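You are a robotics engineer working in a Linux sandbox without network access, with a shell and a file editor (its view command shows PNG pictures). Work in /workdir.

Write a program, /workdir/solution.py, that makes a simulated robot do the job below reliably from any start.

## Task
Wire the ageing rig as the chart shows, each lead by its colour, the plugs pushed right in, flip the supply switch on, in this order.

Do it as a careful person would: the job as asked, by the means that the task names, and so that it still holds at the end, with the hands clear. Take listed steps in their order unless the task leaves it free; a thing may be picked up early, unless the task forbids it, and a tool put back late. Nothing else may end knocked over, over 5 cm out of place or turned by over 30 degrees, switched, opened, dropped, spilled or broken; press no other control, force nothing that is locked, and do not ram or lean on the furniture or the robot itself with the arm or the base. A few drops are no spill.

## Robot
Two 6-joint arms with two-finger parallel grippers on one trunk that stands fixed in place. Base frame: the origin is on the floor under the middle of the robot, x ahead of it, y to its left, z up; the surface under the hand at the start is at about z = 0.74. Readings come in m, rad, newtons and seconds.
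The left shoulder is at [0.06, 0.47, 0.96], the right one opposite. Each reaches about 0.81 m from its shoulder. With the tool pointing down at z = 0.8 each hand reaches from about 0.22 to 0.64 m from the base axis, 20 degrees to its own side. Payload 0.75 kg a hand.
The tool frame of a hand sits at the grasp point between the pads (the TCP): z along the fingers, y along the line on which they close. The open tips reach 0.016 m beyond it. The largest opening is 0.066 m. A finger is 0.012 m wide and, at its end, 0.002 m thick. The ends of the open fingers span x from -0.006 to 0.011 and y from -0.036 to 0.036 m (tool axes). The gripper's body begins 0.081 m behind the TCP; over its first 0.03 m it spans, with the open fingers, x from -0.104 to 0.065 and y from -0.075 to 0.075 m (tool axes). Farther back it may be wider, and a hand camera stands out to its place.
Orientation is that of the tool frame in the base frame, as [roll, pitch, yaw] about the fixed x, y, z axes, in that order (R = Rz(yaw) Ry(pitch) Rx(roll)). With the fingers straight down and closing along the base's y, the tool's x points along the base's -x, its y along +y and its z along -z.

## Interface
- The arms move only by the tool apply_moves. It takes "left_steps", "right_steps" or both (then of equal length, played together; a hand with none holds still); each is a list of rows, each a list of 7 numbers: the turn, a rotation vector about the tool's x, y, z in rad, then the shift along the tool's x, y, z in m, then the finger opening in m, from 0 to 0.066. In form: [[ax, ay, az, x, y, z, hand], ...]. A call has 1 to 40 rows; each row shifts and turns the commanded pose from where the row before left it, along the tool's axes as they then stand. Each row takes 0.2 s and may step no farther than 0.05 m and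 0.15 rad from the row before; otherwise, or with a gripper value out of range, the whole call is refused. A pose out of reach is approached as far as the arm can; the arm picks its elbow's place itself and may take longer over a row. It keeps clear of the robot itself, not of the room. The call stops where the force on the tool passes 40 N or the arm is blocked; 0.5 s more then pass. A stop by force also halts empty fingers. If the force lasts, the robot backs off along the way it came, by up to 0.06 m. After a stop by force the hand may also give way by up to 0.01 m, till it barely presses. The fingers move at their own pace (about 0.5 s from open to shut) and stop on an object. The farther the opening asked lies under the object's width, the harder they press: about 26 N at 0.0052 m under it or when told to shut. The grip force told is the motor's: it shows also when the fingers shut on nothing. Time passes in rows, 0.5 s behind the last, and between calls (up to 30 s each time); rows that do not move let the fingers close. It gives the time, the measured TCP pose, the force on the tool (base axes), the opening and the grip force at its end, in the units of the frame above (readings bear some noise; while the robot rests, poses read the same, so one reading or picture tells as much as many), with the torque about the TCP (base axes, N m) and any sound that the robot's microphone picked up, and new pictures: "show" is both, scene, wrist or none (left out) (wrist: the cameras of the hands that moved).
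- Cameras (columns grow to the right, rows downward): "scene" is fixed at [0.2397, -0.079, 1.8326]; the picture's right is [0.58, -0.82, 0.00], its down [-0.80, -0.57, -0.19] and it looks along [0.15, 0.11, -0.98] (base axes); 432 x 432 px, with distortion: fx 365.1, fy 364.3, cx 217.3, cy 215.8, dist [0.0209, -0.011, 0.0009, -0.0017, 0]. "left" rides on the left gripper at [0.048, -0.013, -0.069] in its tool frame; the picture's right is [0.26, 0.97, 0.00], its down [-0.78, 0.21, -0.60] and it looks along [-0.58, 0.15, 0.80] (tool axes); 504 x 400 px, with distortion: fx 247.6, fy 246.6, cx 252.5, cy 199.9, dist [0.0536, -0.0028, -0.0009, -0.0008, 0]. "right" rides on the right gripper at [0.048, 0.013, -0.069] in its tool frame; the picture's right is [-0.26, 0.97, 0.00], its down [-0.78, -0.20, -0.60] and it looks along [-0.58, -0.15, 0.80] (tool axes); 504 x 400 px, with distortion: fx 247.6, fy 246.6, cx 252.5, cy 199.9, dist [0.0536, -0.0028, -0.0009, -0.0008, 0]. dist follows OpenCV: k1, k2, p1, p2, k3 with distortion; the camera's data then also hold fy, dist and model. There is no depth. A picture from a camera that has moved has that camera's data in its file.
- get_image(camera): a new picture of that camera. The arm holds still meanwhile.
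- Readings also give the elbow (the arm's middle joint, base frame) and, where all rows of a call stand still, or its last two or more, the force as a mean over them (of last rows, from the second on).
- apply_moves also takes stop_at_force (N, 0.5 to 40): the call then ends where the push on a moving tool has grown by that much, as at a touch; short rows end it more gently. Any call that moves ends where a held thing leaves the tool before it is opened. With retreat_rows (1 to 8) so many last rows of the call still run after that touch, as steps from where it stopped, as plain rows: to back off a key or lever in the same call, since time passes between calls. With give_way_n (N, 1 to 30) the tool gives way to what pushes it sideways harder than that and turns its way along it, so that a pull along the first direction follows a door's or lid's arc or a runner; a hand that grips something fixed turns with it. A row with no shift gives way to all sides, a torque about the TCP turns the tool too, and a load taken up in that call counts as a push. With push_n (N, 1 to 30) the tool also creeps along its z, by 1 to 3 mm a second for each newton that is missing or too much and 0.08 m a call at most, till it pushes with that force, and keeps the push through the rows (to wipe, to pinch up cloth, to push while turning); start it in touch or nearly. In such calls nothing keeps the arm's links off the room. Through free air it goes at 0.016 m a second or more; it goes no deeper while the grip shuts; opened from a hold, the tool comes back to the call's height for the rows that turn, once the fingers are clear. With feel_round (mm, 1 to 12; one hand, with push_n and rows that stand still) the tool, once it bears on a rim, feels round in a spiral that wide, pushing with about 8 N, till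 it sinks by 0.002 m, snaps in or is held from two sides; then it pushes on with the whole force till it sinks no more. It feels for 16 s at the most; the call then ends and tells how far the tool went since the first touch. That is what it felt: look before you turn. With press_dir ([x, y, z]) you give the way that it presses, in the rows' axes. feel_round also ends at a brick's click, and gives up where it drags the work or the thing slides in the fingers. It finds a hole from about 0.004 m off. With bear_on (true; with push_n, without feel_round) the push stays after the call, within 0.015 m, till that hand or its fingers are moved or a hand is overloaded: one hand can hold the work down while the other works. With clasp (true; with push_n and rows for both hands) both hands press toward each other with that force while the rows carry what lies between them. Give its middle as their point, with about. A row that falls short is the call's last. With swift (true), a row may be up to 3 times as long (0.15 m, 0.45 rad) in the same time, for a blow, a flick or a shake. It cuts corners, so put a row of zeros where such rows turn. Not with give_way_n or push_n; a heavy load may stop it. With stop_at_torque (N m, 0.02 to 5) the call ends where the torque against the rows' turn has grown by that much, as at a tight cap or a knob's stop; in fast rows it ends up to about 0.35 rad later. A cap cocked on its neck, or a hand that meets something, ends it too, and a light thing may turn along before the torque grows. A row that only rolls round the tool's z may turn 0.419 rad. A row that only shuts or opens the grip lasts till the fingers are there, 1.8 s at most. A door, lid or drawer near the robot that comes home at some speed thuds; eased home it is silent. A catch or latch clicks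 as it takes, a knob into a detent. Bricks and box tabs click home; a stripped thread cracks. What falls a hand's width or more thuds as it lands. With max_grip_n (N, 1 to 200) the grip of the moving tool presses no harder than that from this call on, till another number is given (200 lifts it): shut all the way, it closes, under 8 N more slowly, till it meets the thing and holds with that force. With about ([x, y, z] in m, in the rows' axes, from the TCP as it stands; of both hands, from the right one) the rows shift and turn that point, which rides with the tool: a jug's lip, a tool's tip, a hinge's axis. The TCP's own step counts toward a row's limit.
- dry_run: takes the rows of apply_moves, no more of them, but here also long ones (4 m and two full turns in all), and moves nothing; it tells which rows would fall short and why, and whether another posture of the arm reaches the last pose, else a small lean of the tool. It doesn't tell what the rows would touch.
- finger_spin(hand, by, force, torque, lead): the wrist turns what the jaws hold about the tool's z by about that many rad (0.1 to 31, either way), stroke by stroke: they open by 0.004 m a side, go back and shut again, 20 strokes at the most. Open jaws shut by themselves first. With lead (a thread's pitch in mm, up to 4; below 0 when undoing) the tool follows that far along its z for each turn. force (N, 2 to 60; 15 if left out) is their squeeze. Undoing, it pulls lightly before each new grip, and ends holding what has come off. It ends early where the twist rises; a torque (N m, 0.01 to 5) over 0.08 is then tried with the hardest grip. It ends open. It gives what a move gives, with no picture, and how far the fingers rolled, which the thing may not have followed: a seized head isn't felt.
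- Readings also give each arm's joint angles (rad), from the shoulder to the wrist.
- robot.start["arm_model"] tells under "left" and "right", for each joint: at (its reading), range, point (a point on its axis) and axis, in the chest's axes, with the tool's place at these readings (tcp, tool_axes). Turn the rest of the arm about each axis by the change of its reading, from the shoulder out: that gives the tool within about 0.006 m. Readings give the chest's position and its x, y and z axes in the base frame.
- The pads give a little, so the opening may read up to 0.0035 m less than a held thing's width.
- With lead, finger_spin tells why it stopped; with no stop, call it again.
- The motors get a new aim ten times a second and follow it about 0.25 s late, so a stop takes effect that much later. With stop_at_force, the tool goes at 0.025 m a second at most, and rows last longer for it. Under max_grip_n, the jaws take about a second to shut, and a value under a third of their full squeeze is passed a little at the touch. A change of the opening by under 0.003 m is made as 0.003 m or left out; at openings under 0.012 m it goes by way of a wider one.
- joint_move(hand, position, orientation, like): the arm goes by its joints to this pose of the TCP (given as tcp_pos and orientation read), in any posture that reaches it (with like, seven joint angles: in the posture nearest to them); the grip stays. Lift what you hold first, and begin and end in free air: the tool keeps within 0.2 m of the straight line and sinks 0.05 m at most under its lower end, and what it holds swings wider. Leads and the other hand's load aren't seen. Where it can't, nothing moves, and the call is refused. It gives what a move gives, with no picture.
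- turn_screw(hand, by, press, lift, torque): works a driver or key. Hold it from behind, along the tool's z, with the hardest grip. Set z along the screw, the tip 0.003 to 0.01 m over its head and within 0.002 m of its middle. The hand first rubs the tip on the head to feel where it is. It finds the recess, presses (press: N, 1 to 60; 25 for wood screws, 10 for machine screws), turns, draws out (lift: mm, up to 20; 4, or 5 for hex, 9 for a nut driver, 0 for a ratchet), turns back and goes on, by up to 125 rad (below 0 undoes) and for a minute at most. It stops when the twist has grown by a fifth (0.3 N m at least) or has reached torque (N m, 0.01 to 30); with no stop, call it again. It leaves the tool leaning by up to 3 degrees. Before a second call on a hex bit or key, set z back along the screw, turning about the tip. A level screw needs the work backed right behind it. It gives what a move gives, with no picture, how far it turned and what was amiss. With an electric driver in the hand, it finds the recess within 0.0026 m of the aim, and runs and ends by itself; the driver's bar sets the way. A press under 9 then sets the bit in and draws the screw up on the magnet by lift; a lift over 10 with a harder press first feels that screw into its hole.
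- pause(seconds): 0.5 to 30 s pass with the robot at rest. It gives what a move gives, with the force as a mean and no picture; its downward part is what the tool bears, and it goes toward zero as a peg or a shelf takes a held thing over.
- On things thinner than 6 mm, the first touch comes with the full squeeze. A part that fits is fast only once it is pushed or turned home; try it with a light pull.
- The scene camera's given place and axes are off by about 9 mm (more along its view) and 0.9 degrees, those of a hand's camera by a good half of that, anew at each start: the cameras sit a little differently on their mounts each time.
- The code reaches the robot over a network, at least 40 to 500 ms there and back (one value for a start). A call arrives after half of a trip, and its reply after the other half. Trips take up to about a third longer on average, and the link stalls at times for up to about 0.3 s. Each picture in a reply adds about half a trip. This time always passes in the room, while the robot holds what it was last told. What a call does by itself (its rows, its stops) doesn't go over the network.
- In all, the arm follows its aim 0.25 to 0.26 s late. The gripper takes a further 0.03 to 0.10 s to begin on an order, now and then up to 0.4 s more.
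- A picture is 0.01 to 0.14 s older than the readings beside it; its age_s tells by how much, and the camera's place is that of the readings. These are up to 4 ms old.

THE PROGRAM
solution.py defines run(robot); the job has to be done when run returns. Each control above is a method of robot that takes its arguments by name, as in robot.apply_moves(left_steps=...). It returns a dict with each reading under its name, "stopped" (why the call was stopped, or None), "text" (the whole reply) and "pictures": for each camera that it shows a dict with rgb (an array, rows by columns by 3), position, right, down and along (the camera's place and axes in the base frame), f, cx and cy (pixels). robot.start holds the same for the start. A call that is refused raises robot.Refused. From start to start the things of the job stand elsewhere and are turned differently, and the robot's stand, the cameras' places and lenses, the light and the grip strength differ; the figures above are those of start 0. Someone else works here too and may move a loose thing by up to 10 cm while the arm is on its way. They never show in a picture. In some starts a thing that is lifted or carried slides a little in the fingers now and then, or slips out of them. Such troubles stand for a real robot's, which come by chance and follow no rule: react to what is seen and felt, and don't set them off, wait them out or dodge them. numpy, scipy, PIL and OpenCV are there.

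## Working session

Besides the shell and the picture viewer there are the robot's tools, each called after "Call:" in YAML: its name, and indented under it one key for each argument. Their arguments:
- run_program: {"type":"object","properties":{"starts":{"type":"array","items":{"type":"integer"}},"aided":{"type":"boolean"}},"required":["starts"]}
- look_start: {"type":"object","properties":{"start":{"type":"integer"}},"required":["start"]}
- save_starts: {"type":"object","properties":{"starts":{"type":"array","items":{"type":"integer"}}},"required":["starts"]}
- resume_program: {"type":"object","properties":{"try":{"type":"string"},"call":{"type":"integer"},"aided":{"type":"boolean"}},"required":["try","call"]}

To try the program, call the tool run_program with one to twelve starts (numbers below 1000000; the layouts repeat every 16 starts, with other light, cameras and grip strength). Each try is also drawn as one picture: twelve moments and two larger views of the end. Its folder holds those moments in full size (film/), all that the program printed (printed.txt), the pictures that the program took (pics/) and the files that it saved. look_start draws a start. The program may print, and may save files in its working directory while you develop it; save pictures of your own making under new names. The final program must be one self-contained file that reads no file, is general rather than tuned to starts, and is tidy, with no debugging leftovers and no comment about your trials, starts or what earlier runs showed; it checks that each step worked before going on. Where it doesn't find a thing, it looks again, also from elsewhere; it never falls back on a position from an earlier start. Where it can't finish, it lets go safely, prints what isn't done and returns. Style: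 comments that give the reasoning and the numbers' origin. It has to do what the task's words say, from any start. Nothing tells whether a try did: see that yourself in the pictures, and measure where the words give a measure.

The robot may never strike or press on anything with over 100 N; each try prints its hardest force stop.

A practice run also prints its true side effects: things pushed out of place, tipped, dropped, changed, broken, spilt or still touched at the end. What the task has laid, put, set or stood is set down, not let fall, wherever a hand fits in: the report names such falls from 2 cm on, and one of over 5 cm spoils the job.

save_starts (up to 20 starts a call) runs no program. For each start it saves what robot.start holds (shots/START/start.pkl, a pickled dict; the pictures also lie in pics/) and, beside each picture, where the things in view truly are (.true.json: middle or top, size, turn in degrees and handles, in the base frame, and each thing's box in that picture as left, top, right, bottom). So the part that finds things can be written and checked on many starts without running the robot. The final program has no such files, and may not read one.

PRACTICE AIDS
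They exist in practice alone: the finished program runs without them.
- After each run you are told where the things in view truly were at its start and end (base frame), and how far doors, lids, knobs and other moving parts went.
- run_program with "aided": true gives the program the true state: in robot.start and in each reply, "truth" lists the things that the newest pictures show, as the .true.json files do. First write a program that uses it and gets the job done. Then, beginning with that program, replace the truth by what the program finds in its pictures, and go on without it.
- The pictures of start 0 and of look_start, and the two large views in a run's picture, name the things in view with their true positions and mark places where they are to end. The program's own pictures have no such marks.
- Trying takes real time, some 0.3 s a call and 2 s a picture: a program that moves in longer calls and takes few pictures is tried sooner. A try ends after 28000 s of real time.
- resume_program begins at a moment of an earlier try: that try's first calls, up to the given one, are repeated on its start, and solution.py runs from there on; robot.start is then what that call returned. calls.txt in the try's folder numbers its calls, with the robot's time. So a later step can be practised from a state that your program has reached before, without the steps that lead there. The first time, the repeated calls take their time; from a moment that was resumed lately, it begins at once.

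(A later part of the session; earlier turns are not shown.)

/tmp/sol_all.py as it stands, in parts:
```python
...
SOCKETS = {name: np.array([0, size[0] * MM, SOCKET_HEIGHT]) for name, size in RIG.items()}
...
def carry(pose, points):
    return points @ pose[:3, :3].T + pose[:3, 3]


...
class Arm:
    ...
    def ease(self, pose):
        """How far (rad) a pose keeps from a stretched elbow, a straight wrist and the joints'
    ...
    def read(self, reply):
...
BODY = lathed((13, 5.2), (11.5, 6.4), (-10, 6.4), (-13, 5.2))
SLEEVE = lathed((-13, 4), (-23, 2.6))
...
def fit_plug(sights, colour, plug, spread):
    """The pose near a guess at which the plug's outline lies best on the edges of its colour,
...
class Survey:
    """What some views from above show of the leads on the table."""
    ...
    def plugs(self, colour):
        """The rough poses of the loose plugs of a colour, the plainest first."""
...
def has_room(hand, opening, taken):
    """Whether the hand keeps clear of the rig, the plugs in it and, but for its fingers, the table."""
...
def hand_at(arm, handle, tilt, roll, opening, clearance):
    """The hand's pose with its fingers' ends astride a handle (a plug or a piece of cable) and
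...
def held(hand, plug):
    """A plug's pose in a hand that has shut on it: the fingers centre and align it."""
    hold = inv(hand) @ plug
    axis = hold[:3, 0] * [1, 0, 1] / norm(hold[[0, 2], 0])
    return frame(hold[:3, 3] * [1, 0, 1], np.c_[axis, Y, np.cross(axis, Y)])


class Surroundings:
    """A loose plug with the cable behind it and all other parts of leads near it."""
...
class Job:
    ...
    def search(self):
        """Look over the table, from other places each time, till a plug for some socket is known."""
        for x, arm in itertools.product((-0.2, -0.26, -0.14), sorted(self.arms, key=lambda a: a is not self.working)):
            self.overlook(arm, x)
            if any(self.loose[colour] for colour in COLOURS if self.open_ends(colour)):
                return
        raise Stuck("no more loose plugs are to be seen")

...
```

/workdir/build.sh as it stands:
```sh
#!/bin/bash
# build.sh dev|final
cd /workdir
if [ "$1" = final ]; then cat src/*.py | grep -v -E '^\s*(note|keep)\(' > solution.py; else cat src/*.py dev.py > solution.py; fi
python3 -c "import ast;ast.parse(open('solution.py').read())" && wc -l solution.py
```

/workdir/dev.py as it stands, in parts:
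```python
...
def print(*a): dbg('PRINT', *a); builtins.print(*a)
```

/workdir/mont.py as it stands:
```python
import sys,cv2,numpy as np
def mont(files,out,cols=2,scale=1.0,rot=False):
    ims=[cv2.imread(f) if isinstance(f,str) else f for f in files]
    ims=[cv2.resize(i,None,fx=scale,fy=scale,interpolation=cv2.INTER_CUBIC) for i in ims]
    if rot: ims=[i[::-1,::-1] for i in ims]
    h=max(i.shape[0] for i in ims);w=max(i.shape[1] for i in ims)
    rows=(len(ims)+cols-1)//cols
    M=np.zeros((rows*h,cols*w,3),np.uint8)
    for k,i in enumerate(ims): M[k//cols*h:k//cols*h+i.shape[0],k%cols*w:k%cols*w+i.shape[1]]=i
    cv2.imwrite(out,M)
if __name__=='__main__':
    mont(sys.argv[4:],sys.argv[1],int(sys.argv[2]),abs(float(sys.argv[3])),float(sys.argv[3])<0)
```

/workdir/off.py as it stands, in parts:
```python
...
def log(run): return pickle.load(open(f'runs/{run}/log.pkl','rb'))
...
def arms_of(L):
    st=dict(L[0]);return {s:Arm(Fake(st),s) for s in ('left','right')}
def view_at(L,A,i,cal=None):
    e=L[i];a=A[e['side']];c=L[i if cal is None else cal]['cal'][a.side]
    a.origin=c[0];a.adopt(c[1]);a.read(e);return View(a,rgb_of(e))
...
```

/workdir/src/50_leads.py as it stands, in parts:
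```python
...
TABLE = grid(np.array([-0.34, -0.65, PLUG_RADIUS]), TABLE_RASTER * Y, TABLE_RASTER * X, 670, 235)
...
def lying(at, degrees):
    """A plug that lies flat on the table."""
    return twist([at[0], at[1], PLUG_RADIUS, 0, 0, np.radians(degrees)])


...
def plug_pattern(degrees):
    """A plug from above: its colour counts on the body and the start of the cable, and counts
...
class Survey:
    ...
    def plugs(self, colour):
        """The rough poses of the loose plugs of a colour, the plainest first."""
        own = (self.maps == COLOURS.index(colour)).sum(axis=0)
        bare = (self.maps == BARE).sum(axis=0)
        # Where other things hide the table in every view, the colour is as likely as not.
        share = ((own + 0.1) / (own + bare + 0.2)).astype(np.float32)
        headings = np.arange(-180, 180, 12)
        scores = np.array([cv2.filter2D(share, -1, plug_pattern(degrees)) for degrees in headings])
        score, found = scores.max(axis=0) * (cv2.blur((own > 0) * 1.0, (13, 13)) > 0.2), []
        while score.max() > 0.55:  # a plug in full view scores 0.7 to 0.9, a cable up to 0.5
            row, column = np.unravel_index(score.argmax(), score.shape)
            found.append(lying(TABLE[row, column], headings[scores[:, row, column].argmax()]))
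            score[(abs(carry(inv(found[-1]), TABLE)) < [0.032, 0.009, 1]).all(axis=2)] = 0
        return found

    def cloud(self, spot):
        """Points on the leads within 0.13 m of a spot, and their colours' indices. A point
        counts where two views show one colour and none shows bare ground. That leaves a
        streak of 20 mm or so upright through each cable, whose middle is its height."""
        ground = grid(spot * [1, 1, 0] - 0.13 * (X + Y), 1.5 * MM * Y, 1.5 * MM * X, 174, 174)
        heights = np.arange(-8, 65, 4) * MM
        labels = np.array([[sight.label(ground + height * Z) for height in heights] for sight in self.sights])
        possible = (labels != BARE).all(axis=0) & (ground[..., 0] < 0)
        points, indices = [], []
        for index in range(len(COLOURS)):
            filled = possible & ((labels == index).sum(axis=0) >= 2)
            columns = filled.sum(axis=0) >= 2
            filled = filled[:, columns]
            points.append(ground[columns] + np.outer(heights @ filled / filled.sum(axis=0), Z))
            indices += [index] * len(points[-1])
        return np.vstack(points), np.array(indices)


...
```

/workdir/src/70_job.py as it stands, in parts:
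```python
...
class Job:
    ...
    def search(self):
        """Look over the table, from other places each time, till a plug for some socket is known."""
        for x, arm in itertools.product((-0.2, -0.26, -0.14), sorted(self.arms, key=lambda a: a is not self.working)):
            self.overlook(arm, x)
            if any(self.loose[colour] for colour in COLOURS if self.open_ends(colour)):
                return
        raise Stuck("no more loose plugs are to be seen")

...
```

```bash
cd /workdir; cat >> off.py <<'E'
PAL=np.array([[0,0,255],[0,220,255],[0,200,0],[255,60,0],[255,255,255],[110,110,110],[0,0,0]],np.uint8)
def plot_around(a,size=400,R=.13):
    a=a if isinstance(a,dict) else vars(a)
    im=np.full((size,size,3),60,np.uint8);c=a['plug'][:3,3];k=size/2/R
    px=lambda p:(int(size/2-(p[1]-c[1])*k),int(size/2-(p[0]-c[0])*k))
    cv2.line(im,px([0,1]),px([0,-1]),(200,200,200))
    for n,p in SOCKETS.items(): cv2.putText(im,n,px(p),0,.5,(255,255,255))
    for p in a['others']: cv2.circle(im,px(p),1,cv2.applyColorMap(np.uint8([[np.clip(p[2]*5000+30,0,255)]]),cv2.COLORMAP_JET)[0,0].tolist(),-1)
    cv2.polylines(im,[cv2.convexHull(np.array([px(p) for p in carry(a['plug'],np.r_[BODY,SLEEVE])]))],True,(255,255,255))
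    for t in a['tail']: cv2.circle(im,px(t[:3,3]),2,(255,255,255))
    return im
E
cat > f15.py <<'E'
from off import *
L=log('008_start2');A=arms_of(L)
V=[view_at(L,A,i) for i in (28,29,30)];view_at(L,A,14)
S=Survey(V,[]);p=S.plugs('green')[0];p,k=fit_plug(S.sights,'green',p,(2,2,0,0,0,8));print(p,k)
a=Surroundings(S,'green',p)
mont([PAL[m][::-1,::-1][:,250:] for m in S.maps]+[plot_around(a)],'v/a.png',2,1.5)
h=hand_at(A['right'],p,22,0,.024,.001);print(h,has_room(h,.024,[]),A['right'].ease(h),held(h,p))
E
python3 f15.py
```

```text
[[ 0.9928  0.1196  0.     -0.116 ]
 [-0.1196  0.9928  0.     -0.3019]
 [ 0.      0.      1.      0.0065]
 [ 0.      0.      0.      1.    ]] 0.4292641631456939
[[-0.9205  0.1196  0.3719 -0.1202]
 [ 0.1109  0.9928 -0.0448 -0.3014]
 [-0.3746  0.     -0.9272  0.0188]
 [ 0.      0.      0.      1.    ]] True 0.22943865998476884 [[-0.9272  0.     -0.3746  0.0007]
 [-0.      1.      0.      0.    ]
 [ 0.3746  0.     -0.9272  0.013 ]
 [ 0.      0.      0.      1.    ]]
```

View /workdir/v/a.png

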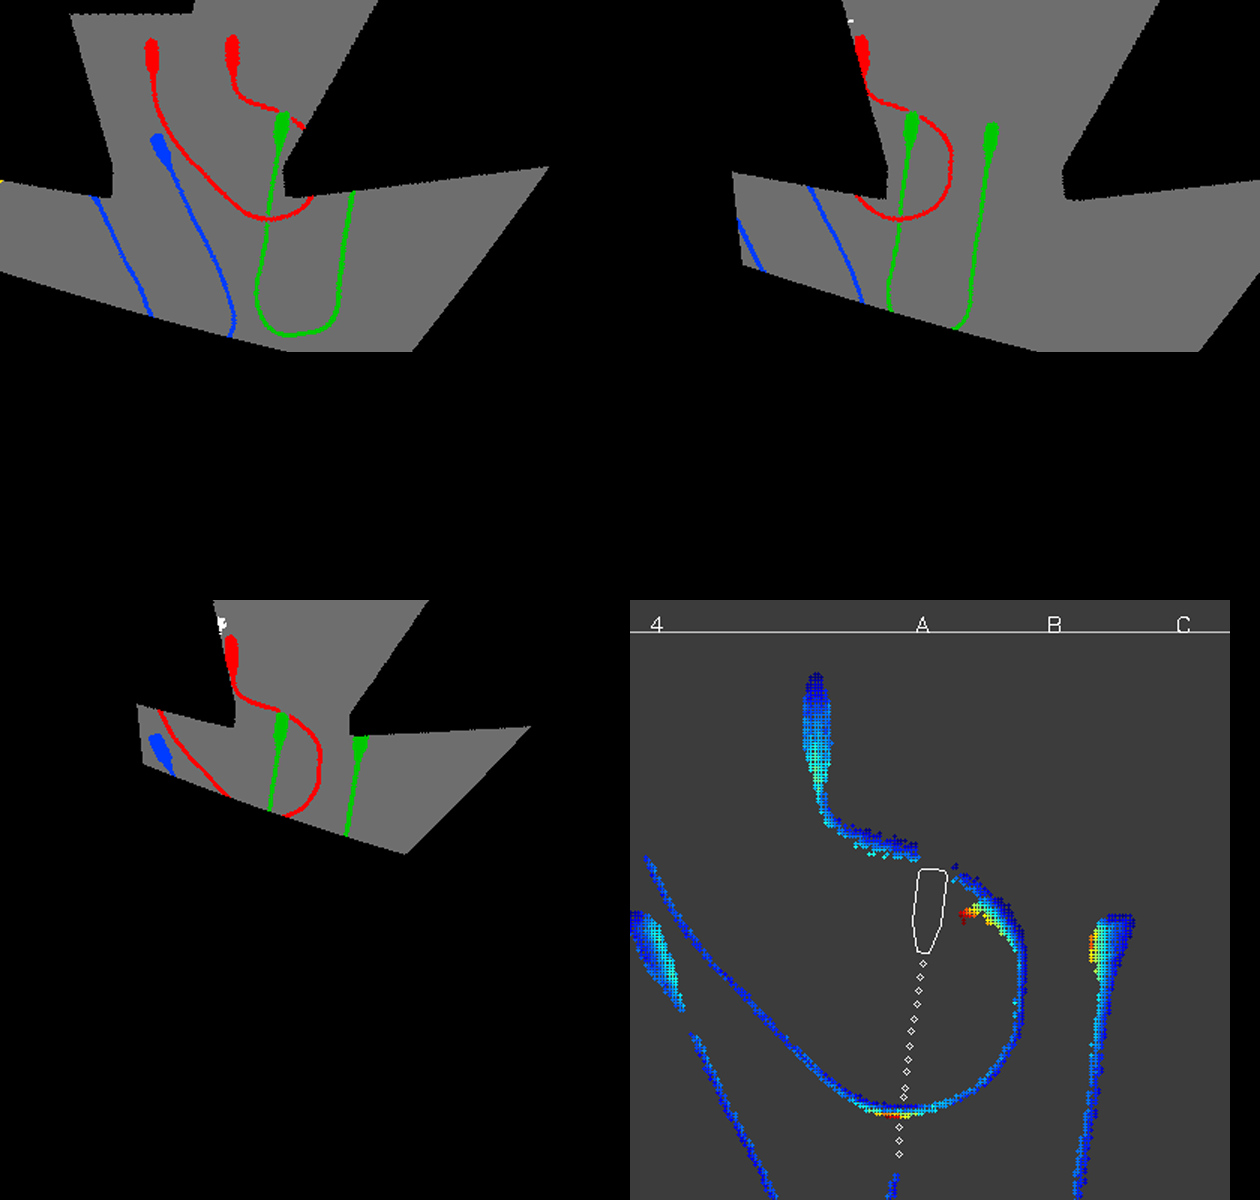

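```bash
cd /workdir; python3 - <<'E'
s=open('src/50_leads.py').read()
a=s.index("        headings = np.arange(-180, 180, 12)");b=s.index("    def cloud")
s=s[:a]+'''        thick = cv2.erode(share, cv2.getStructuringElement(cv2.MORPH_ELLIPSE, (7, 7))) > 0.3
        thick &= cv2.blur((own > 0) * 1.0, (13, 13)) > 0.2
        windows = np.lib.stride_tricks.sliding_window_view(np.pad(share, 20), (41, 41))[thick]
        headings = range(-180, 180, 10)
        scores = np.tensordot(windows, [plug_pattern(degrees) for degrees in headings], ([1, 2], [1, 2]))
        places, found = TABLE[thick], []
        while scores.max(initial=0) > 0.5:  # a plug in full view scores 0.7 to 0.9
            place, turn = np.unravel_index(scores.argmax(), scores.shape)
            found.append(lying(places[place], headings[turn]))
            scores[(abs(carry(inv(found[-1]), places)) < [0.032, 0.009, 1]).all(axis=1)] = 0
        return found

'''+s[b:]
open('src/50_leads.py','w').write(s)
E
python3 f14.py
```

```text
0.11950540542602539
0.1491541862487793 {'red': [array([-0.04 , -0.254]), array([-0.0415, -0.173 ])], 'yellow': [], 'green': [array([-0.115, -0.302]), array([-0.1255, -0.383 ])], 'blue': [array([-0.136 , -0.1805])], 'white': []}
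0.3090169429779053 0.4293267441837625
0.4451110363006592 14 1618 0.01819825162340483 [0.024, 0.024, 0.024, 0.024, 0.024, 0.024, 0.024, 0.024, 0.024, np.float64(-0.001), np.float64(-0.005), np.float64(-0.004), 0.024, 0.024]
0.9680640697479248 3619 [(array([-0.13, -0.29]), np.float64(0.0)), (array([-0.13, -0.29]), np.float64(-19.999999999999996)), (array([-0.13 , -0.275]), np.float64(0.0))]
0.978222131729126 [[-0.9206  0.119   0.3719 -0.1202]
 [ 0.1103  0.9929 -0.0446 -0.3014]
 [-0.3746  0.     -0.9272  0.019 ]
 [ 0.      0.      0.      1.    ]] [[-0.9272  0.     -0.3746  0.0008]
 [ 0.      1.      0.     -0.    ]
 [ 0.3746  0.     -0.9272  0.0132]
 [ 0.      0.      0.      1.    ]]
OUT [0, None];IN [0, None];1 [-10, 30];2 [-20, 20];3 [-30, 10];4 [None, 0];A [None, 0];B [None, 0];C [None, -10];D [None, -10];0.2881179923472079 [0.073  0.209  0.2443]
[np.float64(0.5557726983106563), np.float64(0.5990736131476779), np.float64(0.5350843079978732), np.float64(0.17274440974329117), np.float64(0.7220515475568157), np.float64(0.5030669679759735)]
[np.float64(0.27), np.float64(0.59), np.float64(0.66), np.float64(0.51), np.float64(0.69), np.float64(0.75), np.float64(0.77)]
[np.float64(0.52), np.float64(0.67), np.float64(0.73), np.float64(0.65), np.float64(0.77), np.float64(0.81), np.float64(0.8)]
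[-1.0, np.float64(0.47), np.float64(0.58), np.float64(0.19), np.float64(0.58), np.float64(0.67), np.float64(0.7)]
[np.float64(0.506093952250453), np.float64(0.43346882728405933), np.float64(0.5931065790702785)]
```

```bash
cd /workdir; sed -i 's/(-0.2, -0.26, -0.14), sorted/(-0.2, -0.26, -0.17), sorted/' src/70_job.py; ./build.sh dev
```

```text
1335 solution.py
```

Call:
run_program:
  starts: [1,2,4,5,7,8,12,14]
  aided: true

```text
start 1: the program ran to its end; ended at 711 s after 365 calls; force stops 0; side effects: none; picture: runs/009_start1/film.png
truly, at the start (base frame, m): white lead middle [0.312, 0.268, 0.743]; white plug middle [0.44, 0.281, 0.746], turned -102.0 degrees; white plug middle [0.422, 0.203, 0.746], turned -102.0 degrees; red lead middle [0.276, -0.213, 0.743]; red plug middle [0.398, -0.173, 0.746], turned -90.0 degrees; red plug middle [0.398, -0.253, 0.746], turned -90.0 degrees; yellow lead middle [0.343, 0.103, 0.743]; yellow plug middle [0.472, 0.097, 0.746], turned -111.0 degrees; yellow plug middle [0.443, 0.022, 0.746], turned -111.0 degrees; blue lead middle [0.27, -0.031, 0.743]; blue plug middle [0.399, -0.027, 0.746], turned -107.0 degrees; blue plug middle [0.376, -0.104, 0.746], turned -107.0 degrees; green lead middle [0.287, -0.35, 0.743]; green plug middle [0.404, -0.297, 0.746], turned -84.0 degrees; green plug middle [0.413, -0.376, 0.746], turned -84.0 degrees; supply switch middle [0.574, 0.248, 0.818], slid to 0.0 (shut 0.0, open 0.016)
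truly, at the end (base frame, m): white lead middle [0.398, 0.175, 0.756]; white plug middle [0.516, 0.24, 0.776], turned -90.0 degrees; white plug middle [0.516, 0.105, 0.775], turned -89.0 degrees; red lead middle [0.42, -0.102, 0.759]; red plug middle [0.516, 0.05, 0.776], turned -87.0 degrees; red plug middle [0.516, -0.247, 0.775], turned -90.0 degrees; yellow lead middle [0.404, -0.096, 0.755]; yellow plug middle [0.516, 0.009, 0.775], turned -91.0 degrees; yellow plug middle [0.517, -0.191, 0.776], turned -90.0 degrees; blue lead middle [0.429, -0.194, 0.762]; blue plug middle [0.516, -0.033, 0.775], turned -89.0 degrees; blue plug middle [0.517, -0.359, 0.776], turned -90.0 degrees; green lead middle [0.407, -0.187, 0.756]; green plug middle [0.517, -0.075, 0.776], turned -90.0 degrees; green plug middle [0.517, -0.303, 0.776], turned -90.0 degrees; supply switch middle [0.574, 0.232, 0.818], slid to 0.016 (shut 0.0, open 0.016)
truly, parts that move: supply switch slides from 0 (shut) to 16 (open) mm: 0 at the start, 0 to 16 on the way, 16 at the end; brown kit box right front ear turns from 90 (shut) to 0 (open) degrees: -0 at the start, -0 to -0 on the way, -0 at the end; brown kit box right side turns from 90 (shut) to 0 (open) degrees: -0 at the start, -0 to -0 on the way, -0 at the end; brown kit box right back ear turns from 90 (shut) to 0 (open) degrees: 0 at the start, 0 to 0 on the way, 0 at the end
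yellow lead to A: the plug isn't in socket A
All five leads are in as the chart shows, and the supply is on.

start 2: the program ran to its end; ended at 612 s after 374 calls; force stops 1, the hardest at 40 N; side effects: none; picture: runs/009_start2/film.png
truly, at the start (base frame, m): white lead middle [0.349, 0.276, 0.743]; white plug middle [0.464, 0.333, 0.746], turned -82.0 degrees; white plug middle [0.475, 0.253, 0.746], turned -82.0 degrees; red lead middle [0.39, -0.162, 0.743]; red plug middle [0.485, -0.067, 0.746], turned -88.0 degrees; red plug middle [0.488, -0.147, 0.746], turned -88.0 degrees; yellow lead middle [0.331, 0.149, 0.743]; yellow plug middle [0.457, 0.126, 0.746], turned -118.0 degrees; yellow plug middle [0.419, 0.056, 0.746], turned -118.0 degrees; blue lead middle [0.265, -0.093, 0.743]; blue plug middle [0.359, -0.004, 0.746], turned -65.0 degrees; blue plug middle [0.393, -0.076, 0.746], turned -65.0 degrees; green lead middle [0.288, -0.22, 0.743]; green plug middle [0.414, -0.197, 0.747], turned -98.0 degrees; green plug middle [0.403, -0.276, 0.746], turned -98.0 degrees; supply switch middle [0.574, 0.248, 0.818], slid to 0.0 (shut 0.0, open 0.016)
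truly, at the end (base frame, m): white lead middle [0.433, 0.134, 0.761]; white plug middle [0.516, 0.239, 0.776], turned -87.0 degrees; white plug middle [0.517, 0.105, 0.775], turned -90.0 degrees; red lead middle [0.427, -0.114, 0.756]; red plug middle [0.517, 0.05, 0.776], turned -87.0 degrees; red plug middle [0.517, -0.247, 0.775], turned -91.0 degrees; yellow lead middle [0.44, -0.121, 0.767]; yellow plug middle [0.517, 0.009, 0.776], turned -89.0 degrees; yellow plug middle [0.517, -0.191, 0.776], turned -90.0 degrees; blue lead middle [0.43, -0.195, 0.759]; blue plug middle [0.516, -0.034, 0.776], turned -87.0 degrees; blue plug middle [0.517, -0.359, 0.776], turned -91.0 degrees; green lead middle [0.408, -0.191, 0.754]; green plug middle [0.517, -0.075, 0.776], turned -90.0 degrees; green plug middle [0.516, -0.303, 0.776], turned -90.0 degrees; supply switch middle [0.574, 0.233, 0.818], slid to 0.0144 (shut 0.0, open 0.016)
truly, parts that move: supply switch slides from 0 (shut) to 16 (open) mm: 0 at the start, 0 to 14.4 on the way, 14.4 at the end; brown kit box right front ear turns from 90 (shut) to 0 (open) degrees: -0 at the start, -0 to -0 on the way, -0 at the end; brown kit box right back ear turns from 90 (shut) to 0 (open) degrees: 0 at the start, 0 to 0 on the way, 0 at the end; brown kit box right side turns from 90 (shut) to 0 (open) degrees: -0 at the start, -0 to -0 on the way, -0 at the end
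All five leads are in as the chart shows, and the supply is on.

start 4: the program ran to its end; ended at 912 s after 519 calls; force stops 1, the hardest at 40 N; side effects: none; picture: runs/009_start4/film.png
truly, at the start (base frame, m): white lead middle [0.303, 0.245, 0.743]; white plug middle [0.429, 0.271, 0.746], turned -96.0 degrees; white plug middle [0.42, 0.192, 0.746], turned -96.0 degrees; red lead middle [0.311, -0.224, 0.743]; red plug middle [0.413, -0.146, 0.746], turned -71.0 degrees; red plug middle [0.439, -0.222, 0.746], turned -71.0 degrees; yellow lead middle [0.334, 0.065, 0.743]; yellow plug middle [0.45, 0.094, 0.746], turned -85.0 degrees; yellow plug middle [0.457, 0.014, 0.746], turned -85.0 degrees; blue lead middle [0.297, -0.078, 0.743]; blue plug middle [0.393, 0.008, 0.747], turned -66.0 degrees; blue plug middle [0.425, -0.065, 0.746], turned -66.0 degrees; green lead middle [0.286, -0.323, 0.743]; green plug middle [0.409, -0.286, 0.746], turned -92.0 degrees; green plug middle [0.407, -0.366, 0.746], turned -92.0 degrees; supply switch middle [0.574, 0.248, 0.818], slid to 0.0 (shut 0.0, open 0.016)
truly, at the end (base frame, m): white lead middle [0.398, 0.176, 0.757]; white plug middle [0.517, 0.24, 0.775], turned -90.0 degrees; white plug middle [0.517, 0.105, 0.777], turned -91.0 degrees; red lead middle [0.429, -0.118, 0.763]; red plug middle [0.517, 0.05, 0.776], turned -88.0 degrees; red plug middle [0.517, -0.247, 0.776], turned -90.0 degrees; yellow lead middle [0.415, -0.098, 0.757]; yellow plug middle [0.517, 0.009, 0.776], turned -90.0 degrees; yellow plug middle [0.517, -0.191, 0.776], turned -91.0 degrees; blue lead middle [0.43, -0.182, 0.763]; blue plug middle [0.516, -0.033, 0.775], turned -90.0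 degrees; blue plug middle [0.513, -0.358, 0.775], turned -91.0 degrees; green lead middle [0.413, -0.182, 0.758]; green plug middle [0.516, -0.074, 0.775], turned -91.0 degrees; green plug middle [0.517, -0.302, 0.776], turned -92.0 degrees; supply switch middle [0.574, 0.232, 0.818], slid to 0.016 (shut 0.0, open 0.016)
truly, parts that move: supply switch slides from 0 (shut) to 16 (open) mm: 0 at the start, 0 to 16 on the way, 16 at the end; brown kit box right front ear turns from 90 (shut) to 0 (open) degrees: -0 at the start, -0 to -0 on the way, -0 at the end; brown kit box right side turns from 90 (shut) to 0 (open) degrees: -0 at the start, -0 to -0 on the way, -0 at the end; brown kit box right back ear turns from 90 (shut) to 0 (open) degrees: 0 at the start, 0 to 0 on the way, 0 at the end
red lead to 1: no grip on the plug or its cable is within reach
All five leads are in as the chart shows, and the supply is on.

start 5: the program ran to its end; ended at 690 s after 384 calls; force stops 1, the hardest at 40 N; side effects: none; picture: runs/009_start5/film.png
truly, at the start (base frame, m): white lead middle [0.343, 0.324, 0.743]; white plug middle [0.467, 0.289, 0.746], turned -124.0 degrees; white plug middle [0.422, 0.223, 0.746], turned -124.0 degrees; red lead middle [0.344, -0.242, 0.743]; red plug middle [0.436, -0.152, 0.746], turned -64.0 degrees; red plug middle [0.471, -0.223, 0.746], turned -64.0 degrees; yellow lead middle [0.34, 0.088, 0.743]; yellow plug middle [0.467, 0.106, 0.746], turned -100.0 degrees; yellow plug middle [0.453, 0.027, 0.746], turned -100.0 degrees; blue lead middle [0.344, -0.07, 0.743]; blue plug middle [0.462, -0.018, 0.746], turned -84.0 degrees; blue plug middle [0.47, -0.097, 0.746], turned -84.0 degrees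; green lead middle [0.31, -0.364, 0.743]; green plug middle [0.411, -0.284, 0.746], turned -70.0 degrees; green plug middle [0.438, -0.359, 0.746], turned -70.0 degrees; supply switch middle [0.574, 0.248, 0.818], slid to 0.0 (shut 0.0, open 0.016)
truly, at the end (base frame, m): white lead middle [0.398, 0.176, 0.756]; white plug middle [0.517, 0.24, 0.775], turned -90.0 degrees; white plug middle [0.516, 0.105, 0.775], turned -90.0 degrees; red lead middle [0.424, -0.105, 0.754]; red plug middle [0.517, 0.051, 0.775], turned -89.0 degrees; red plug middle [0.516, -0.247, 0.776], turned -90.0 degrees; yellow lead middle [0.447, -0.145, 0.766]; yellow plug middle [0.516, 0.008, 0.776], turned -86.0 degrees; yellow plug middle [0.517, -0.191, 0.776], turned -89.0 degrees; blue lead middle [0.437, -0.186, 0.759]; blue plug middle [0.516, -0.034, 0.776], turned -88.0 degrees; blue plug middle [0.517, -0.359, 0.776], turned -90.0 degrees; green lead middle [0.408, -0.189, 0.757]; green plug middle [0.517, -0.075, 0.776], turned -89.0 degrees; green plug middle [0.517, -0.303, 0.776], turned -90.0 degrees; supply switch middle [0.574, 0.233, 0.818], slid to 0.0146 (shut 0.0, open 0.016)
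truly, parts that move: supply switch slides from 0 (shut) to 16 (open) mm: 0 at the start, 0 to 14.6 on the way, 14.6 at the end
white lead to IN: the plug isn't in socket IN
All five leads are in as the chart shows, and the supply is on.

start 7: the program ran to its end; ended at 1153 s after 636 calls; force stops 2, the hardest at 40 N; side effects: none; picture: runs/009_start7/film.png
truly, at the start (base frame, m): white lead middle [0.31, 0.088, 0.743]; white plug middle [0.42, 0.158, 0.747], turned -72.0 degrees; white plug middle [0.437, 0.074, 0.746], turned -80.0 degrees; red lead middle [0.265, -0.211, 0.743]; red plug middle [0.367, -0.134, 0.746], turned -71.0 degrees; red plug middle [0.393, -0.209, 0.746], turned -71.0 degrees; yellow lead middle [0.343, 0.087, 0.745]; yellow plug middle [0.472, 0.114, 0.746], turned -99.0 degrees; yellow plug middle [0.456, 0.031, 0.746], turned -92.0 degrees; blue lead middle [0.343, -0.037, 0.743]; blue plug middle [0.471, -0.051, 0.746], turned -114.0 degrees; blue plug middle [0.437, -0.124, 0.746], turned -114.0 degrees; green lead middle [0.345, -0.278, 0.743]; green plug middle [0.481, -0.262, 0.746], turned -118.0 degrees; green plug middle [0.443, -0.332, 0.746], turned -118.0 degrees; supply switch middle [0.574, 0.248, 0.818], slid to 0.0 (shut 0.0, open 0.016)
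truly, at the end (base frame, m): white lead middle [0.43, -0.05, 0.753]; white plug middle [0.434, 0.026, 0.747], turned -15.0 degrees; white plug middle [0.502, 0.093, 0.747], turned -33.0 degrees; red lead middle [0.429, -0.109, 0.762]; red plug middle [0.516, 0.05, 0.776], turned -86.0 degrees; red plug middle [0.517, -0.247, 0.776], turned -90.0 degrees; yellow lead middle [0.441, -0.103, 0.77]; yellow plug middle [0.515, 0.009, 0.777], turned -89.0 degrees; yellow plug middle [0.517, -0.191, 0.776], turned -91.0 degrees; blue lead middle [0.449, -0.182, 0.769]; blue plug middle [0.516, -0.033, 0.775], turned -89.0 degrees; blue plug middle [0.516, -0.357, 0.776], turned 82.0 degrees; green lead middle [0.413, -0.208, 0.756]; green plug middle [0.517, -0.075, 0.776], turned -89.0 degrees; green plug middle [0.517, -0.303, 0.776], turned -91.0 degrees; supply switch middle [0.574, 0.248, 0.818], slid to 0.0 (shut 0.0, open 0.016)
truly, parts that move: supply switch slides from 0 (shut) to 16 (open) mm: 0 at the start, 0 to 0 on the way, 0 at the end; brown kit box right front ear turns from 90 (shut) to 0 (open) degrees: -0 at the start, -0 to -0 on the way, -0 at the end
blue lead to D: the fingers shut to 0.0 mm
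blue lead to D: the fingers shut to 0.0 mm
white lead to IN: no grip on the plug or its cable is within reach
white lead to OUT: no grip on the plug or its cable is within reach
white lead to IN: the fingers shut to 0.0 mm
white lead to OUT: the fingers shut to 0.0 mm
white lead to IN: the fingers shut to 0.0 mm
white lead to OUT: the fingers shut to 0.0 mm
white lead to IN: the fingers shut to 0.0 mm
white lead to OUT: the fingers shut to 0.0 mm
white lead to IN: the fingers shut to 0.0 mm
white lead to OUT: the fingers shut to 0.0 mm
white lead to IN: the fingers shut to 0.0 mm
white lead to OUT: the fingers shut to 0.0 mm
white lead to IN: the fingers shut to 0.0 mm
white lead to OUT: the fingers shut to 0.0 mm
white lead to IN: the fingers shut to 0.0 mm
white lead to OUT: the fingers shut to 0.0 mm
white lead to IN: the fingers shut to 0.0 mm
white lead to OUT: the fingers shut to 0.0 mm
white lead to IN: the fingers shut to 0.0 mm
white lead to OUT: the fingers shut to 0.0 mm
white lead to IN: the fingers shut to 0.0 mm
white lead to OUT: the fingers shut to 0.0 mm
white lead to IN: the fingers shut to 0.0 mm
Not finished: too many tries have failed. Sockets not wired: OUT, IN. The supply is not switched on.

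start 8: the program ran to its end; ended at 840 s after 435 calls; force stops 0; side effects: none; picture: runs/009_start8/film.png
truly, at the start (base frame, m): white lead middle [0.32, 0.144, 0.743]; white plug middle [0.415, 0.23, 0.746], turned -66.0 degrees; white plug middle [0.448, 0.157, 0.746], turned -66.0 degrees; red lead middle [0.286, -0.133, 0.743]; red plug middle [0.425, -0.125, 0.746], turned -99.0 degrees; red plug middle [0.386, -0.16, 0.746], turned -78.0 degrees; yellow lead middle [0.318, 0.103, 0.743]; yellow plug middle [0.447, 0.101, 0.746], turned -109.0 degrees; yellow plug middle [0.42, 0.025, 0.746], turned -109.0 degrees; blue lead middle [0.357, -0.018, 0.743]; blue plug middle [0.486, -0.023, 0.746], turned -110.0 degrees; blue plug middle [0.458, -0.098, 0.746], turned -112.0 degrees; green lead middle [0.265, -0.271, 0.743]; green plug middle [0.39, -0.3, 0.746], turned -121.0 degrees; green plug middle [0.349, -0.369, 0.746], turned -121.0 degrees; supply switch middle [0.574, 0.248, 0.818], slid to 0.0 (shut 0.0, open 0.016)
truly, at the end (base frame, m): white lead middle [0.439, 0.094, 0.763]; white plug middle [0.504, 0.087, 0.751], turned 147.0 degrees; white plug middle [0.517, 0.24, 0.776], turned -89.0 degrees; red lead middle [0.421, -0.099, 0.758]; red plug middle [0.517, 0.05, 0.776], turned -89.0 degrees; red plug middle [0.517, -0.247, 0.776], turned -91.0 degrees; yellow lead middle [0.434, -0.062, 0.764]; yellow plug middle [0.516, -0.19, 0.776], turned -93.0 degrees; yellow plug middle [0.516, 0.009, 0.776], turned -92.0 degrees; blue lead middle [0.43, -0.194, 0.761]; blue plug middle [0.516, -0.034, 0.776], turned -89.0 degrees; blue plug middle [0.517, -0.359, 0.776], turned -91.0 degrees; green lead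 middle [0.408, -0.192, 0.755]; green plug middle [0.517, -0.075, 0.776], turned -89.0 degrees; green plug middle [0.517, -0.303, 0.776], turned -90.0 degrees; supply switch middle [0.574, 0.248, 0.818], slid to 0.0 (shut 0.0, open 0.016)
truly, parts that move: supply switch slides from 0 (shut) to 16 (open) mm: 0 at the start, 0 to 0 on the way, 0 at the end; brown kit box right front ear turns from 90 (shut) to 0 (open) degrees: -0 at the start, -0 to -0 on the way, -0 at the end; brown kit box right side turns from 90 (shut) to 0 (open) degrees: -0 at the start, -0 to -0 on the way, -0 at the end; brown kit box right back ear turns from 90 (shut) to 0 (open) degrees: 0 at the start, 0 to 0 on the way, 0 at the end; brown kit box front wall turns from 90 (shut) to 0 (open) degrees: -0 at the start, -0 to -0 on the way, -0 at the end; brown kit box inner wall turns from 90 (shut) to 0 (open) degrees: -0 at the start, -0 to -0 on the way, -0 at the end
yellow lead to 2: the fingers shut to 0.0 mm
white lead to IN: the plug isn't in socket IN
white lead to IN: no grip on the plug or its cable is within reach
white lead to IN: no grip on the plug or its cable is within reach
white lead to IN: no grip on the plug or its cable is within reach
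white lead to IN: no grip on the plug or its cable is within reach
white lead to IN: no grip on the plug or its cable is within reach
white lead to IN: no grip on the plug or its cable is within reach
white lead to IN: no grip on the plug or its cable is within reach
white lead to IN: no grip on the plug or its cable is within reach
white lead to IN: no grip on the plug or its cable is within reach
white lead to IN: no grip on the plug or its cable is within reach
white lead to IN: no grip on the plug or its cable is within reach
white lead to IN: no grip on the plug or its cable is within reach
white lead to IN: no grip on the plug or its cable is within reach
white lead to IN: no grip on the plug or its cable is within reach
white lead to IN: no grip on the plug or its cable is within reach
white lead to IN: no grip on the plug or its cable is within reach
white lead to IN: no grip on the plug or its cable is within reach
white lead to IN: no grip on the plug or its cable is within reach
white lead to IN: no grip on the plug or its cable is within reach
white lead to IN: no grip on the plug or its cable is within reach
white lead to IN: no grip on the plug or its cable is within reach
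white lead to IN: no grip on the plug or its cable is within reach
white lead to IN: no grip on the plug or its cable is within reach
Not finished: too many tries have failed. Sockets not wired: IN. The supply is not switched on.

start 12: the program ran to its end; ended at 735 s after 473 calls; force stops 2, the hardest at 40 N; side effects: none; picture: runs/009_start12/film.png
truly, at the start (base frame, m): white lead middle [0.349, 0.22, 0.743]; white plug middle [0.458, 0.288, 0.746], turned -76.0 degrees; white plug middle [0.477, 0.211, 0.746], turned -76.0 degrees; red lead middle [0.344, -0.169, 0.743]; red plug middle [0.473, -0.171, 0.746], turned -109.0 degrees; red plug middle [0.447, -0.247, 0.746], turned -109.0 degrees; yellow lead middle [0.29, 0.063, 0.743]; yellow plug middle [0.412, 0.103, 0.746], turned -90.0 degrees; yellow plug middle [0.412, 0.023, 0.746], turned -90.0 degrees; blue lead middle [0.344, -0.021, 0.743]; blue plug middle [0.475, 0.013, 0.746], turned -105.0 degrees; blue plug middle [0.454, -0.064, 0.746], turned -105.0 degrees; green lead middle [0.299, -0.415, 0.743]; green plug middle [0.379, -0.315, 0.746], turned -57.0 degrees; green plug middle [0.423, -0.382, 0.746], turned -57.0 degrees; supply switch middle [0.574, 0.248, 0.818], slid to 0.0 (shut 0.0, open 0.016)
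truly, at the end (base frame, m): white lead middle [0.398, 0.176, 0.755]; white plug middle [0.517, 0.24, 0.775], turned -91.0 degrees; white plug middle [0.516, 0.105, 0.775], turned -90.0 degrees; red lead middle [0.428, -0.116, 0.76]; red plug middle [0.516, 0.05, 0.776], turned -87.0 degrees; red plug middle [0.517, -0.247, 0.776], turned -89.0 degrees; yellow lead middle [0.422, -0.128, 0.762]; yellow plug middle [0.517, -0.191, 0.776], turned -89.0 degrees; yellow plug middle [0.517, 0.009, 0.776], turned -91.0 degrees; blue lead middle [0.43, -0.197, 0.762]; blue plug middle [0.516, -0.033, 0.776], turned -89.0 degrees; blue plug middle [0.517, -0.359, 0.776], turned -90.0 degrees; green lead middle [0.412, -0.174, 0.757]; green plug middle [0.517, -0.075, 0.776], turned -89.0 degrees; green plug middle [0.517, -0.303, 0.776], turned -90.0 degrees; supply switch middle [0.574, 0.232, 0.818], slid to 0.016 (shut 0.0, open 0.016)
truly, parts that move: supply switch slides from 0 (shut) to 16 (open) mm: 0 at the start, 0 to 16 on the way, 16 at the end
yellow lead to 2: the plug isn't in socket 2
white lead to IN: the pin didn't find its hole
white lead to IN: the pin didn't find its hole
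All five leads are in as the chart shows, and the supply is on.

start 14: the program ran to its end; ended at 641 s after 399 calls; force stops 0; side effects: none; picture: runs/009_start14/film.png
truly, at the start (base frame, m): white lead middle [0.338, 0.246, 0.743]; white plug middle [0.466, 0.235, 0.746], turned -113.0 degrees; white plug middle [0.435, 0.161, 0.746], turned -113.0 degrees; red lead middle [0.319, -0.239, 0.743]; red plug middle [0.415, -0.154, 0.746], turned -66.0 degrees; red plug middle [0.448, -0.227, 0.746], turned -66.0 degrees; yellow lead middle [0.348, 0.053, 0.743]; yellow plug middle [0.471, 0.089, 0.746], turned -92.0 degrees; blue lead middle [0.268, 0.009, 0.744]; blue plug middle [0.384, 0.065, 0.746], turned -82.0 degrees; blue plug middle [0.395, -0.015, 0.746], turned -82.0 degrees; green lead middle [0.348, -0.414, 0.743]; green plug middle [0.455, -0.342, 0.746], turned -74.0 degrees; green plug middle [0.477, -0.419, 0.746], turned -74.0 degrees; supply switch middle [0.574, 0.248, 0.818], slid to 0.0 (shut 0.0, open 0.016)
truly, at the end (base frame, m): white lead middle [0.397, 0.177, 0.755]; white plug middle [0.517, 0.24, 0.775], turned -91.0 degrees; white plug middle [0.514, 0.105, 0.775], turned -89.0 degrees; red lead middle [0.421, -0.095, 0.759]; red plug middle [0.516, 0.051, 0.776], turned -89.0 degrees; red plug middle [0.516, -0.247, 0.776], turned -91.0 degrees; yellow lead middle [0.44, -0.133, 0.764]; yellow plug middle [0.513, 0.007, 0.776], turned -86.0 degrees; yellow plug middle [0.517, -0.191, 0.776], turned -90.0 degrees; blue lead middle [0.449, -0.193, 0.768]; blue plug middle [0.516, -0.034, 0.775], turned -87.0 degrees; blue plug middle [0.517, -0.359, 0.776], turned 89.0 degrees; green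 lead middle [0.453, -0.187, 0.766]; green plug middle [0.514, -0.076, 0.776], turned -87.0 degrees; green plug middle [0.516, -0.302, 0.776], turned -92.0 degrees; supply switch middle [0.574, 0.232, 0.818], slid to 0.016 (shut 0.0, open 0.016)
truly, parts that move: supply switch slides from 0 (shut) to 16 (open) mm: 0 at the start, 0 to 16 on the way, 16 at the end; brown kit box right side turns from 90 (shut) to 0 (open) degrees: -0 at the start, -0 to -0 on the way, -0 at the end; brown kit box right front ear turns from 90 (shut) to 0 (open) degrees: -0 at the start, -0 to -0 on the way, -0 at the end; brown kit box right back ear turns from 90 (shut) to 0 (open) degrees: 0 at the start, 0 to 0 on the way, 0 at the end
All five leads are in as the chart shows, and the supply is on.
```

```bash
cd /workdir
cat > brief.py <<'E'
import sys,re
run=sys.argv[1];lo=int(sys.argv[2]) if len(sys.argv)>2 else 0;hi=int(sys.argv[3]) if len(sys.argv)>3 else 9999
out='';last=''
for l in open(f'runs/{run}/out.txt'):
    l=re.sub(r'\s+',' ',l).replace('[ ','[').replace(' ]',']').replace('array','').strip();w=l.split()
    if not w or not w[0].isdigit(): out+='\n'+l;continue
    if not lo<=int(w[0])<=hi: continue
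    k=w[2] if w[1][0]=='t' else w[1]
    if k=='push':
        m=re.search(r'\[(\S+) (\S+)',l);out+=(' push' if last!='push' and last!='!!' else '')+' %s:%s'%(w[3],m[1] if abs(float(m[2]))<4 else 'y'+m[2])
    elif k=='!!': out+=' <'+w[0]+' '+' '.join(w[3:]).replace("None","").replace("heard: ","")[:70]+'>'
    elif k in('take','hold'): out+=' %s %s %s'%(k,w[3][:4],' '.join(w[4:7]))
    elif k=='down': out+=' dn %s F%s'%(w[5],w[-1])
    elif k=='standing': out+=' | %s st %s %s %s'%(w[0],w[3],w[4][:4],w[5])
    elif k=='loose': out+='\n'+w[0]+' overlook'
    else: out+='\n'+l[:170]
    last=k
print(out)
E
python3 brief.py 009_start14; python3 brief.py 009_start2 330
```

```text
16 overlook
31 overlook
34 t75 connect B right [-0.082 -0.332 0.007] 23.9754 0.5009 0.024 14 take 0.65 [0.2 -0.2 0. dn -0.4 F5.2] hold 0.67 [-0.4 -0.1 0.5 push 1.5:-9.6 5:-8.2 10:-5.7 15:-4.3 <50  ['snap']> 19:0.1 | 54 st B 0.55 [1.6
57 t109 connect C right [-0.053 -0.523 0.007] 16.5273 0.4837 0.024 13 take 0.63 [0.2 -0. 0. dn 0. F3.5] hold 0.64 [0.6 0.1 1.8 push 1.5:-9.7 5:-8. 10:-5.7 <73  ['snap']> 15:-1. | 77 st C 0.50 [1.3
81 t145 connect 2 left [-0.058 -0.016 0.007] -1.5365 0.4033 0.024 10 take 0.56 [-0.3 -0.1 0. dn -0.1 F4.6] hold 0.45 [0.1 1.2 2.1 push 1.5:-9.8 5:-7.7 10:-5.9 <96  ['snap']> 15:-0.6 | 100 st 2 0.56 [1.2
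103 t176 connect 3 left [-0.133 -0.042 0.007] 16.0384 0.4286 0.024 6 take 0.56 [-0.2 -0.1 0. dn 0.1 F4.4] hold 0.58 [-0.6 0.8 0.8 push 1.5:-9.2 5:-8.4 10:-6.2 15:-4.3 <120  ['snap']> 19:-0.3 | 124 st 3 0.37 [1.3
128 t214 connect 4 right [-0.072 -0.444 0.007] -22.6735 0.4739 0.024 11 take 0.62 [0.1 -0.1 0. dn -0.1 F-7.1] hold 0.66 [-0.4 -0.1 -0.2 push 1.5:-9.2 5:-7.4 10:-4.9 <144  ['snap']> 15:-1.1 | 148 st 4 0.59 [0.9
154 t253 connect 1 right [-0.058 -0.213 0.007] 13.3778 0.4057 0.0144 13
154 t253 aside (0.0095, 0.0135) 0.0217 [0. 0. 0. 0. 0. 0.] [-0.115 -0.2 0.007] 0.0 take 0.54 [-0.182 -0.163 0. dn 0.7 F5.9]
168 t275 connect 1 right [-0.107 -0.192 0.007] 38.199 0.4562 -0.0045 14
168 t275 aside (0.0007, 0.006) 0.0223 [-0.041 -0.033 0. 0. 0. 0.02] [-0.085 -0.23 0.007] 0.0 take 0.45 [0.1 0.5 0. dn 0.6 F9.9]
182 t297 connect 1 right [-0.082 -0.22 0.007] 18.9558 0.497 0.024 14 take 0.63 [0.281 -0.159 0. dn -0.5 F-7.] hold 0.67 [-0.1 -0.2 0.4 push 1.5:-8.7 5:-7.1 10:-4.3 <198  ['snap']> 15:0.7 | 202 st 1 0.61 [1.2
206 t334 connect A left [-0.052 -0.097 0.007] 31.2622 0.2604 0.0134 5
206 t334 aside (0.0095, 0.0135) 0.017 [0. 0. 0. 0. 0. 0.] [-0.1 -0.065 0.007] 20.0 take 0.46 [0.3 -0.4 0. dn -0.1 F5.6]
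221 t359 connect A right [-0.087 -0.061 0.007] 59.7458 0.3238 -0.0041 14
221 t359 aside (0.0007, 0.006) 0.013 [-0.03 -0.049 0. 0. 0. -0.009] [-0.1 -0.035 0.007] 60.0 take 0.36 [0.028 -0.417 0. dn 3. F5.9]
235 t381 connect A right [-0.092 -0.044 0.007] 61.0222 0.4195 0.0133 14
235 t381 aside (0.0095, 0.0135) 0.017 [0. 0. 0. 0. 0. 0.] [-0.115 -0.02 0.007] 60.0 take 0.60 [0.3 -0.1 0. dn 0.3 F3.7]
248 t405 connect A right [-0.114 -0.02 0.007] 71.4919 0.4167 0.0136 14
248 t405 aside (0.0007, 0.006) 0.024 [-0.01 -0.032 0. 0. 0. 0.038] [-0.085 -0.035 0.007] 40.0 take 0.55 [0.4 0. 0. dn 0.4 F2.8]
262 t427 connect A right [-0.087 -0.031 0.007] 57.125 0.4179 0.024 14 take 0.60 [-0.1 -0.4 0. dn -0.7 F6.5] hold 0.63 [0.2 0. 0.7 push 1.5:-9.3 5:-6.9 10:-4.7 15:-1.8 <278  ['snap']> 19:0.1 | 282 st A 0.48 [1.2
285 t463 connect D right [-0.019 -0.137 0.007] 36.4095 0.3168 0.0139 14
285 t463 aside (0.0007, 0.006) 0.0165 [-0.028 -0.019 0. 0. 0. -0.016] [-0.07 -0.215 0.007] 20.0 take 0.59 [-0.1 -0.6 0. dn 2.8 F9.]
302 t492 connect D right [-0.022 -0.231 0.007] -8.2931 0.4679 0.024 14 take 0.62 [-0.4 0.2 0. dn 0.4 F4.3] hold 0.59 [-0.4 -0. 0. push 1.5:-9. 5:-7.2 10:-5.3 15:-3.6 <318  ['snap']> 19:0.3 | 322 st D 0.52 [1.5
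326 t530 connect OUT left [-0.063 0.13 0.007] -22.7838 0.5931 0.024 11 take 0.71 [0.5 0.2 0. dn 0.6 F7.8] hold 0.42 [0.3 0.5 1.9 push 1.5:-8.6 5:-7.1 10:-5.2 15:-3.8 <342  ['snap']> 19:0.8 | 346 st OUT 0.76 [0.9
349 t563 connect IN left [-0.093 0.055 0.007] -13.7325 0.5673 0.024 7 take 0.69 [-0.8 0.1 0. dn 0.2 F6.] hold 0.52 [1.7 0.4 2.3 push 1.5:-9.3 5:-7.6 10:-5.3 15:-4.2 19:-3.2 22:-2. 23:-2. 18:-1.6 22:-0.2 | 374 st IN 0.79 [-1. | 376 st D 0.52 [1.6 | 377 st C 0.49 [1.3 | 378 st B 0.54 [1.3 | 379 st A 0.48 [1.5 | 380 st 4 0.56 [-1.7 | 381 st 3 0.37 [0.7 | 383 st 2 0.57 [-1.7 | 384 st 1 0.58 [1.2 | 385 st IN 0.78 [-1.2 | 386 st OUT 0.75 [0.8
387 t626 knob [479.8]
387 t626 knob [0.042 0.142 0.08] push 1:y-6.1 2:y-8. 3:y-12.8 <396  ['click']> 4:y-21.
398 t639 knob [468.2]
398 t639 knob [0.043 0.126 0.08]
398 PRINT All five leads are in as the chart shows, and the supply is on.
 <330 stopped in row 3 (left hand): the force on the tool passed its limit a> 22:-3.7 | 334 st IN 0.79 [-4.6 push 5:-4.1 10:-3.6 15:-3.3 19:-2.4 <344  ['snap', 'stops so far: 1, the hardest at 40 N']> 22:1.5 | 348 st IN 0.82 [0.9 | 350 st D 0.49 [1.2 | 351 st C 0.48 [1.1 | 352 st B 0.51 [1.2 | 353 st A 0.47 [1.2 | 354 st 4 0.62 [1.5 | 355 st 3 0.37 [1.6 | 356 st 2 0.55 [1.7 | 358 st 1 0.59 [1.6 | 359 st IN 0.79 [0.9 | 360 st OUT 0.77 [0.4
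361 t595 knob [501.8]
361 t595 knob [0.042 0.143 0.08] push 1:y-5.1 2:y-5.3 3:y-9.2 <371  ['click', 'stops so far: 1, the hardest at 40 N']> 4:y-18.
373 t609 knob [494.2]
373 t609 knob [0.042 0.129 0.08]
373 PRINT All five leads are in as the chart shows, and the supply is on.
```

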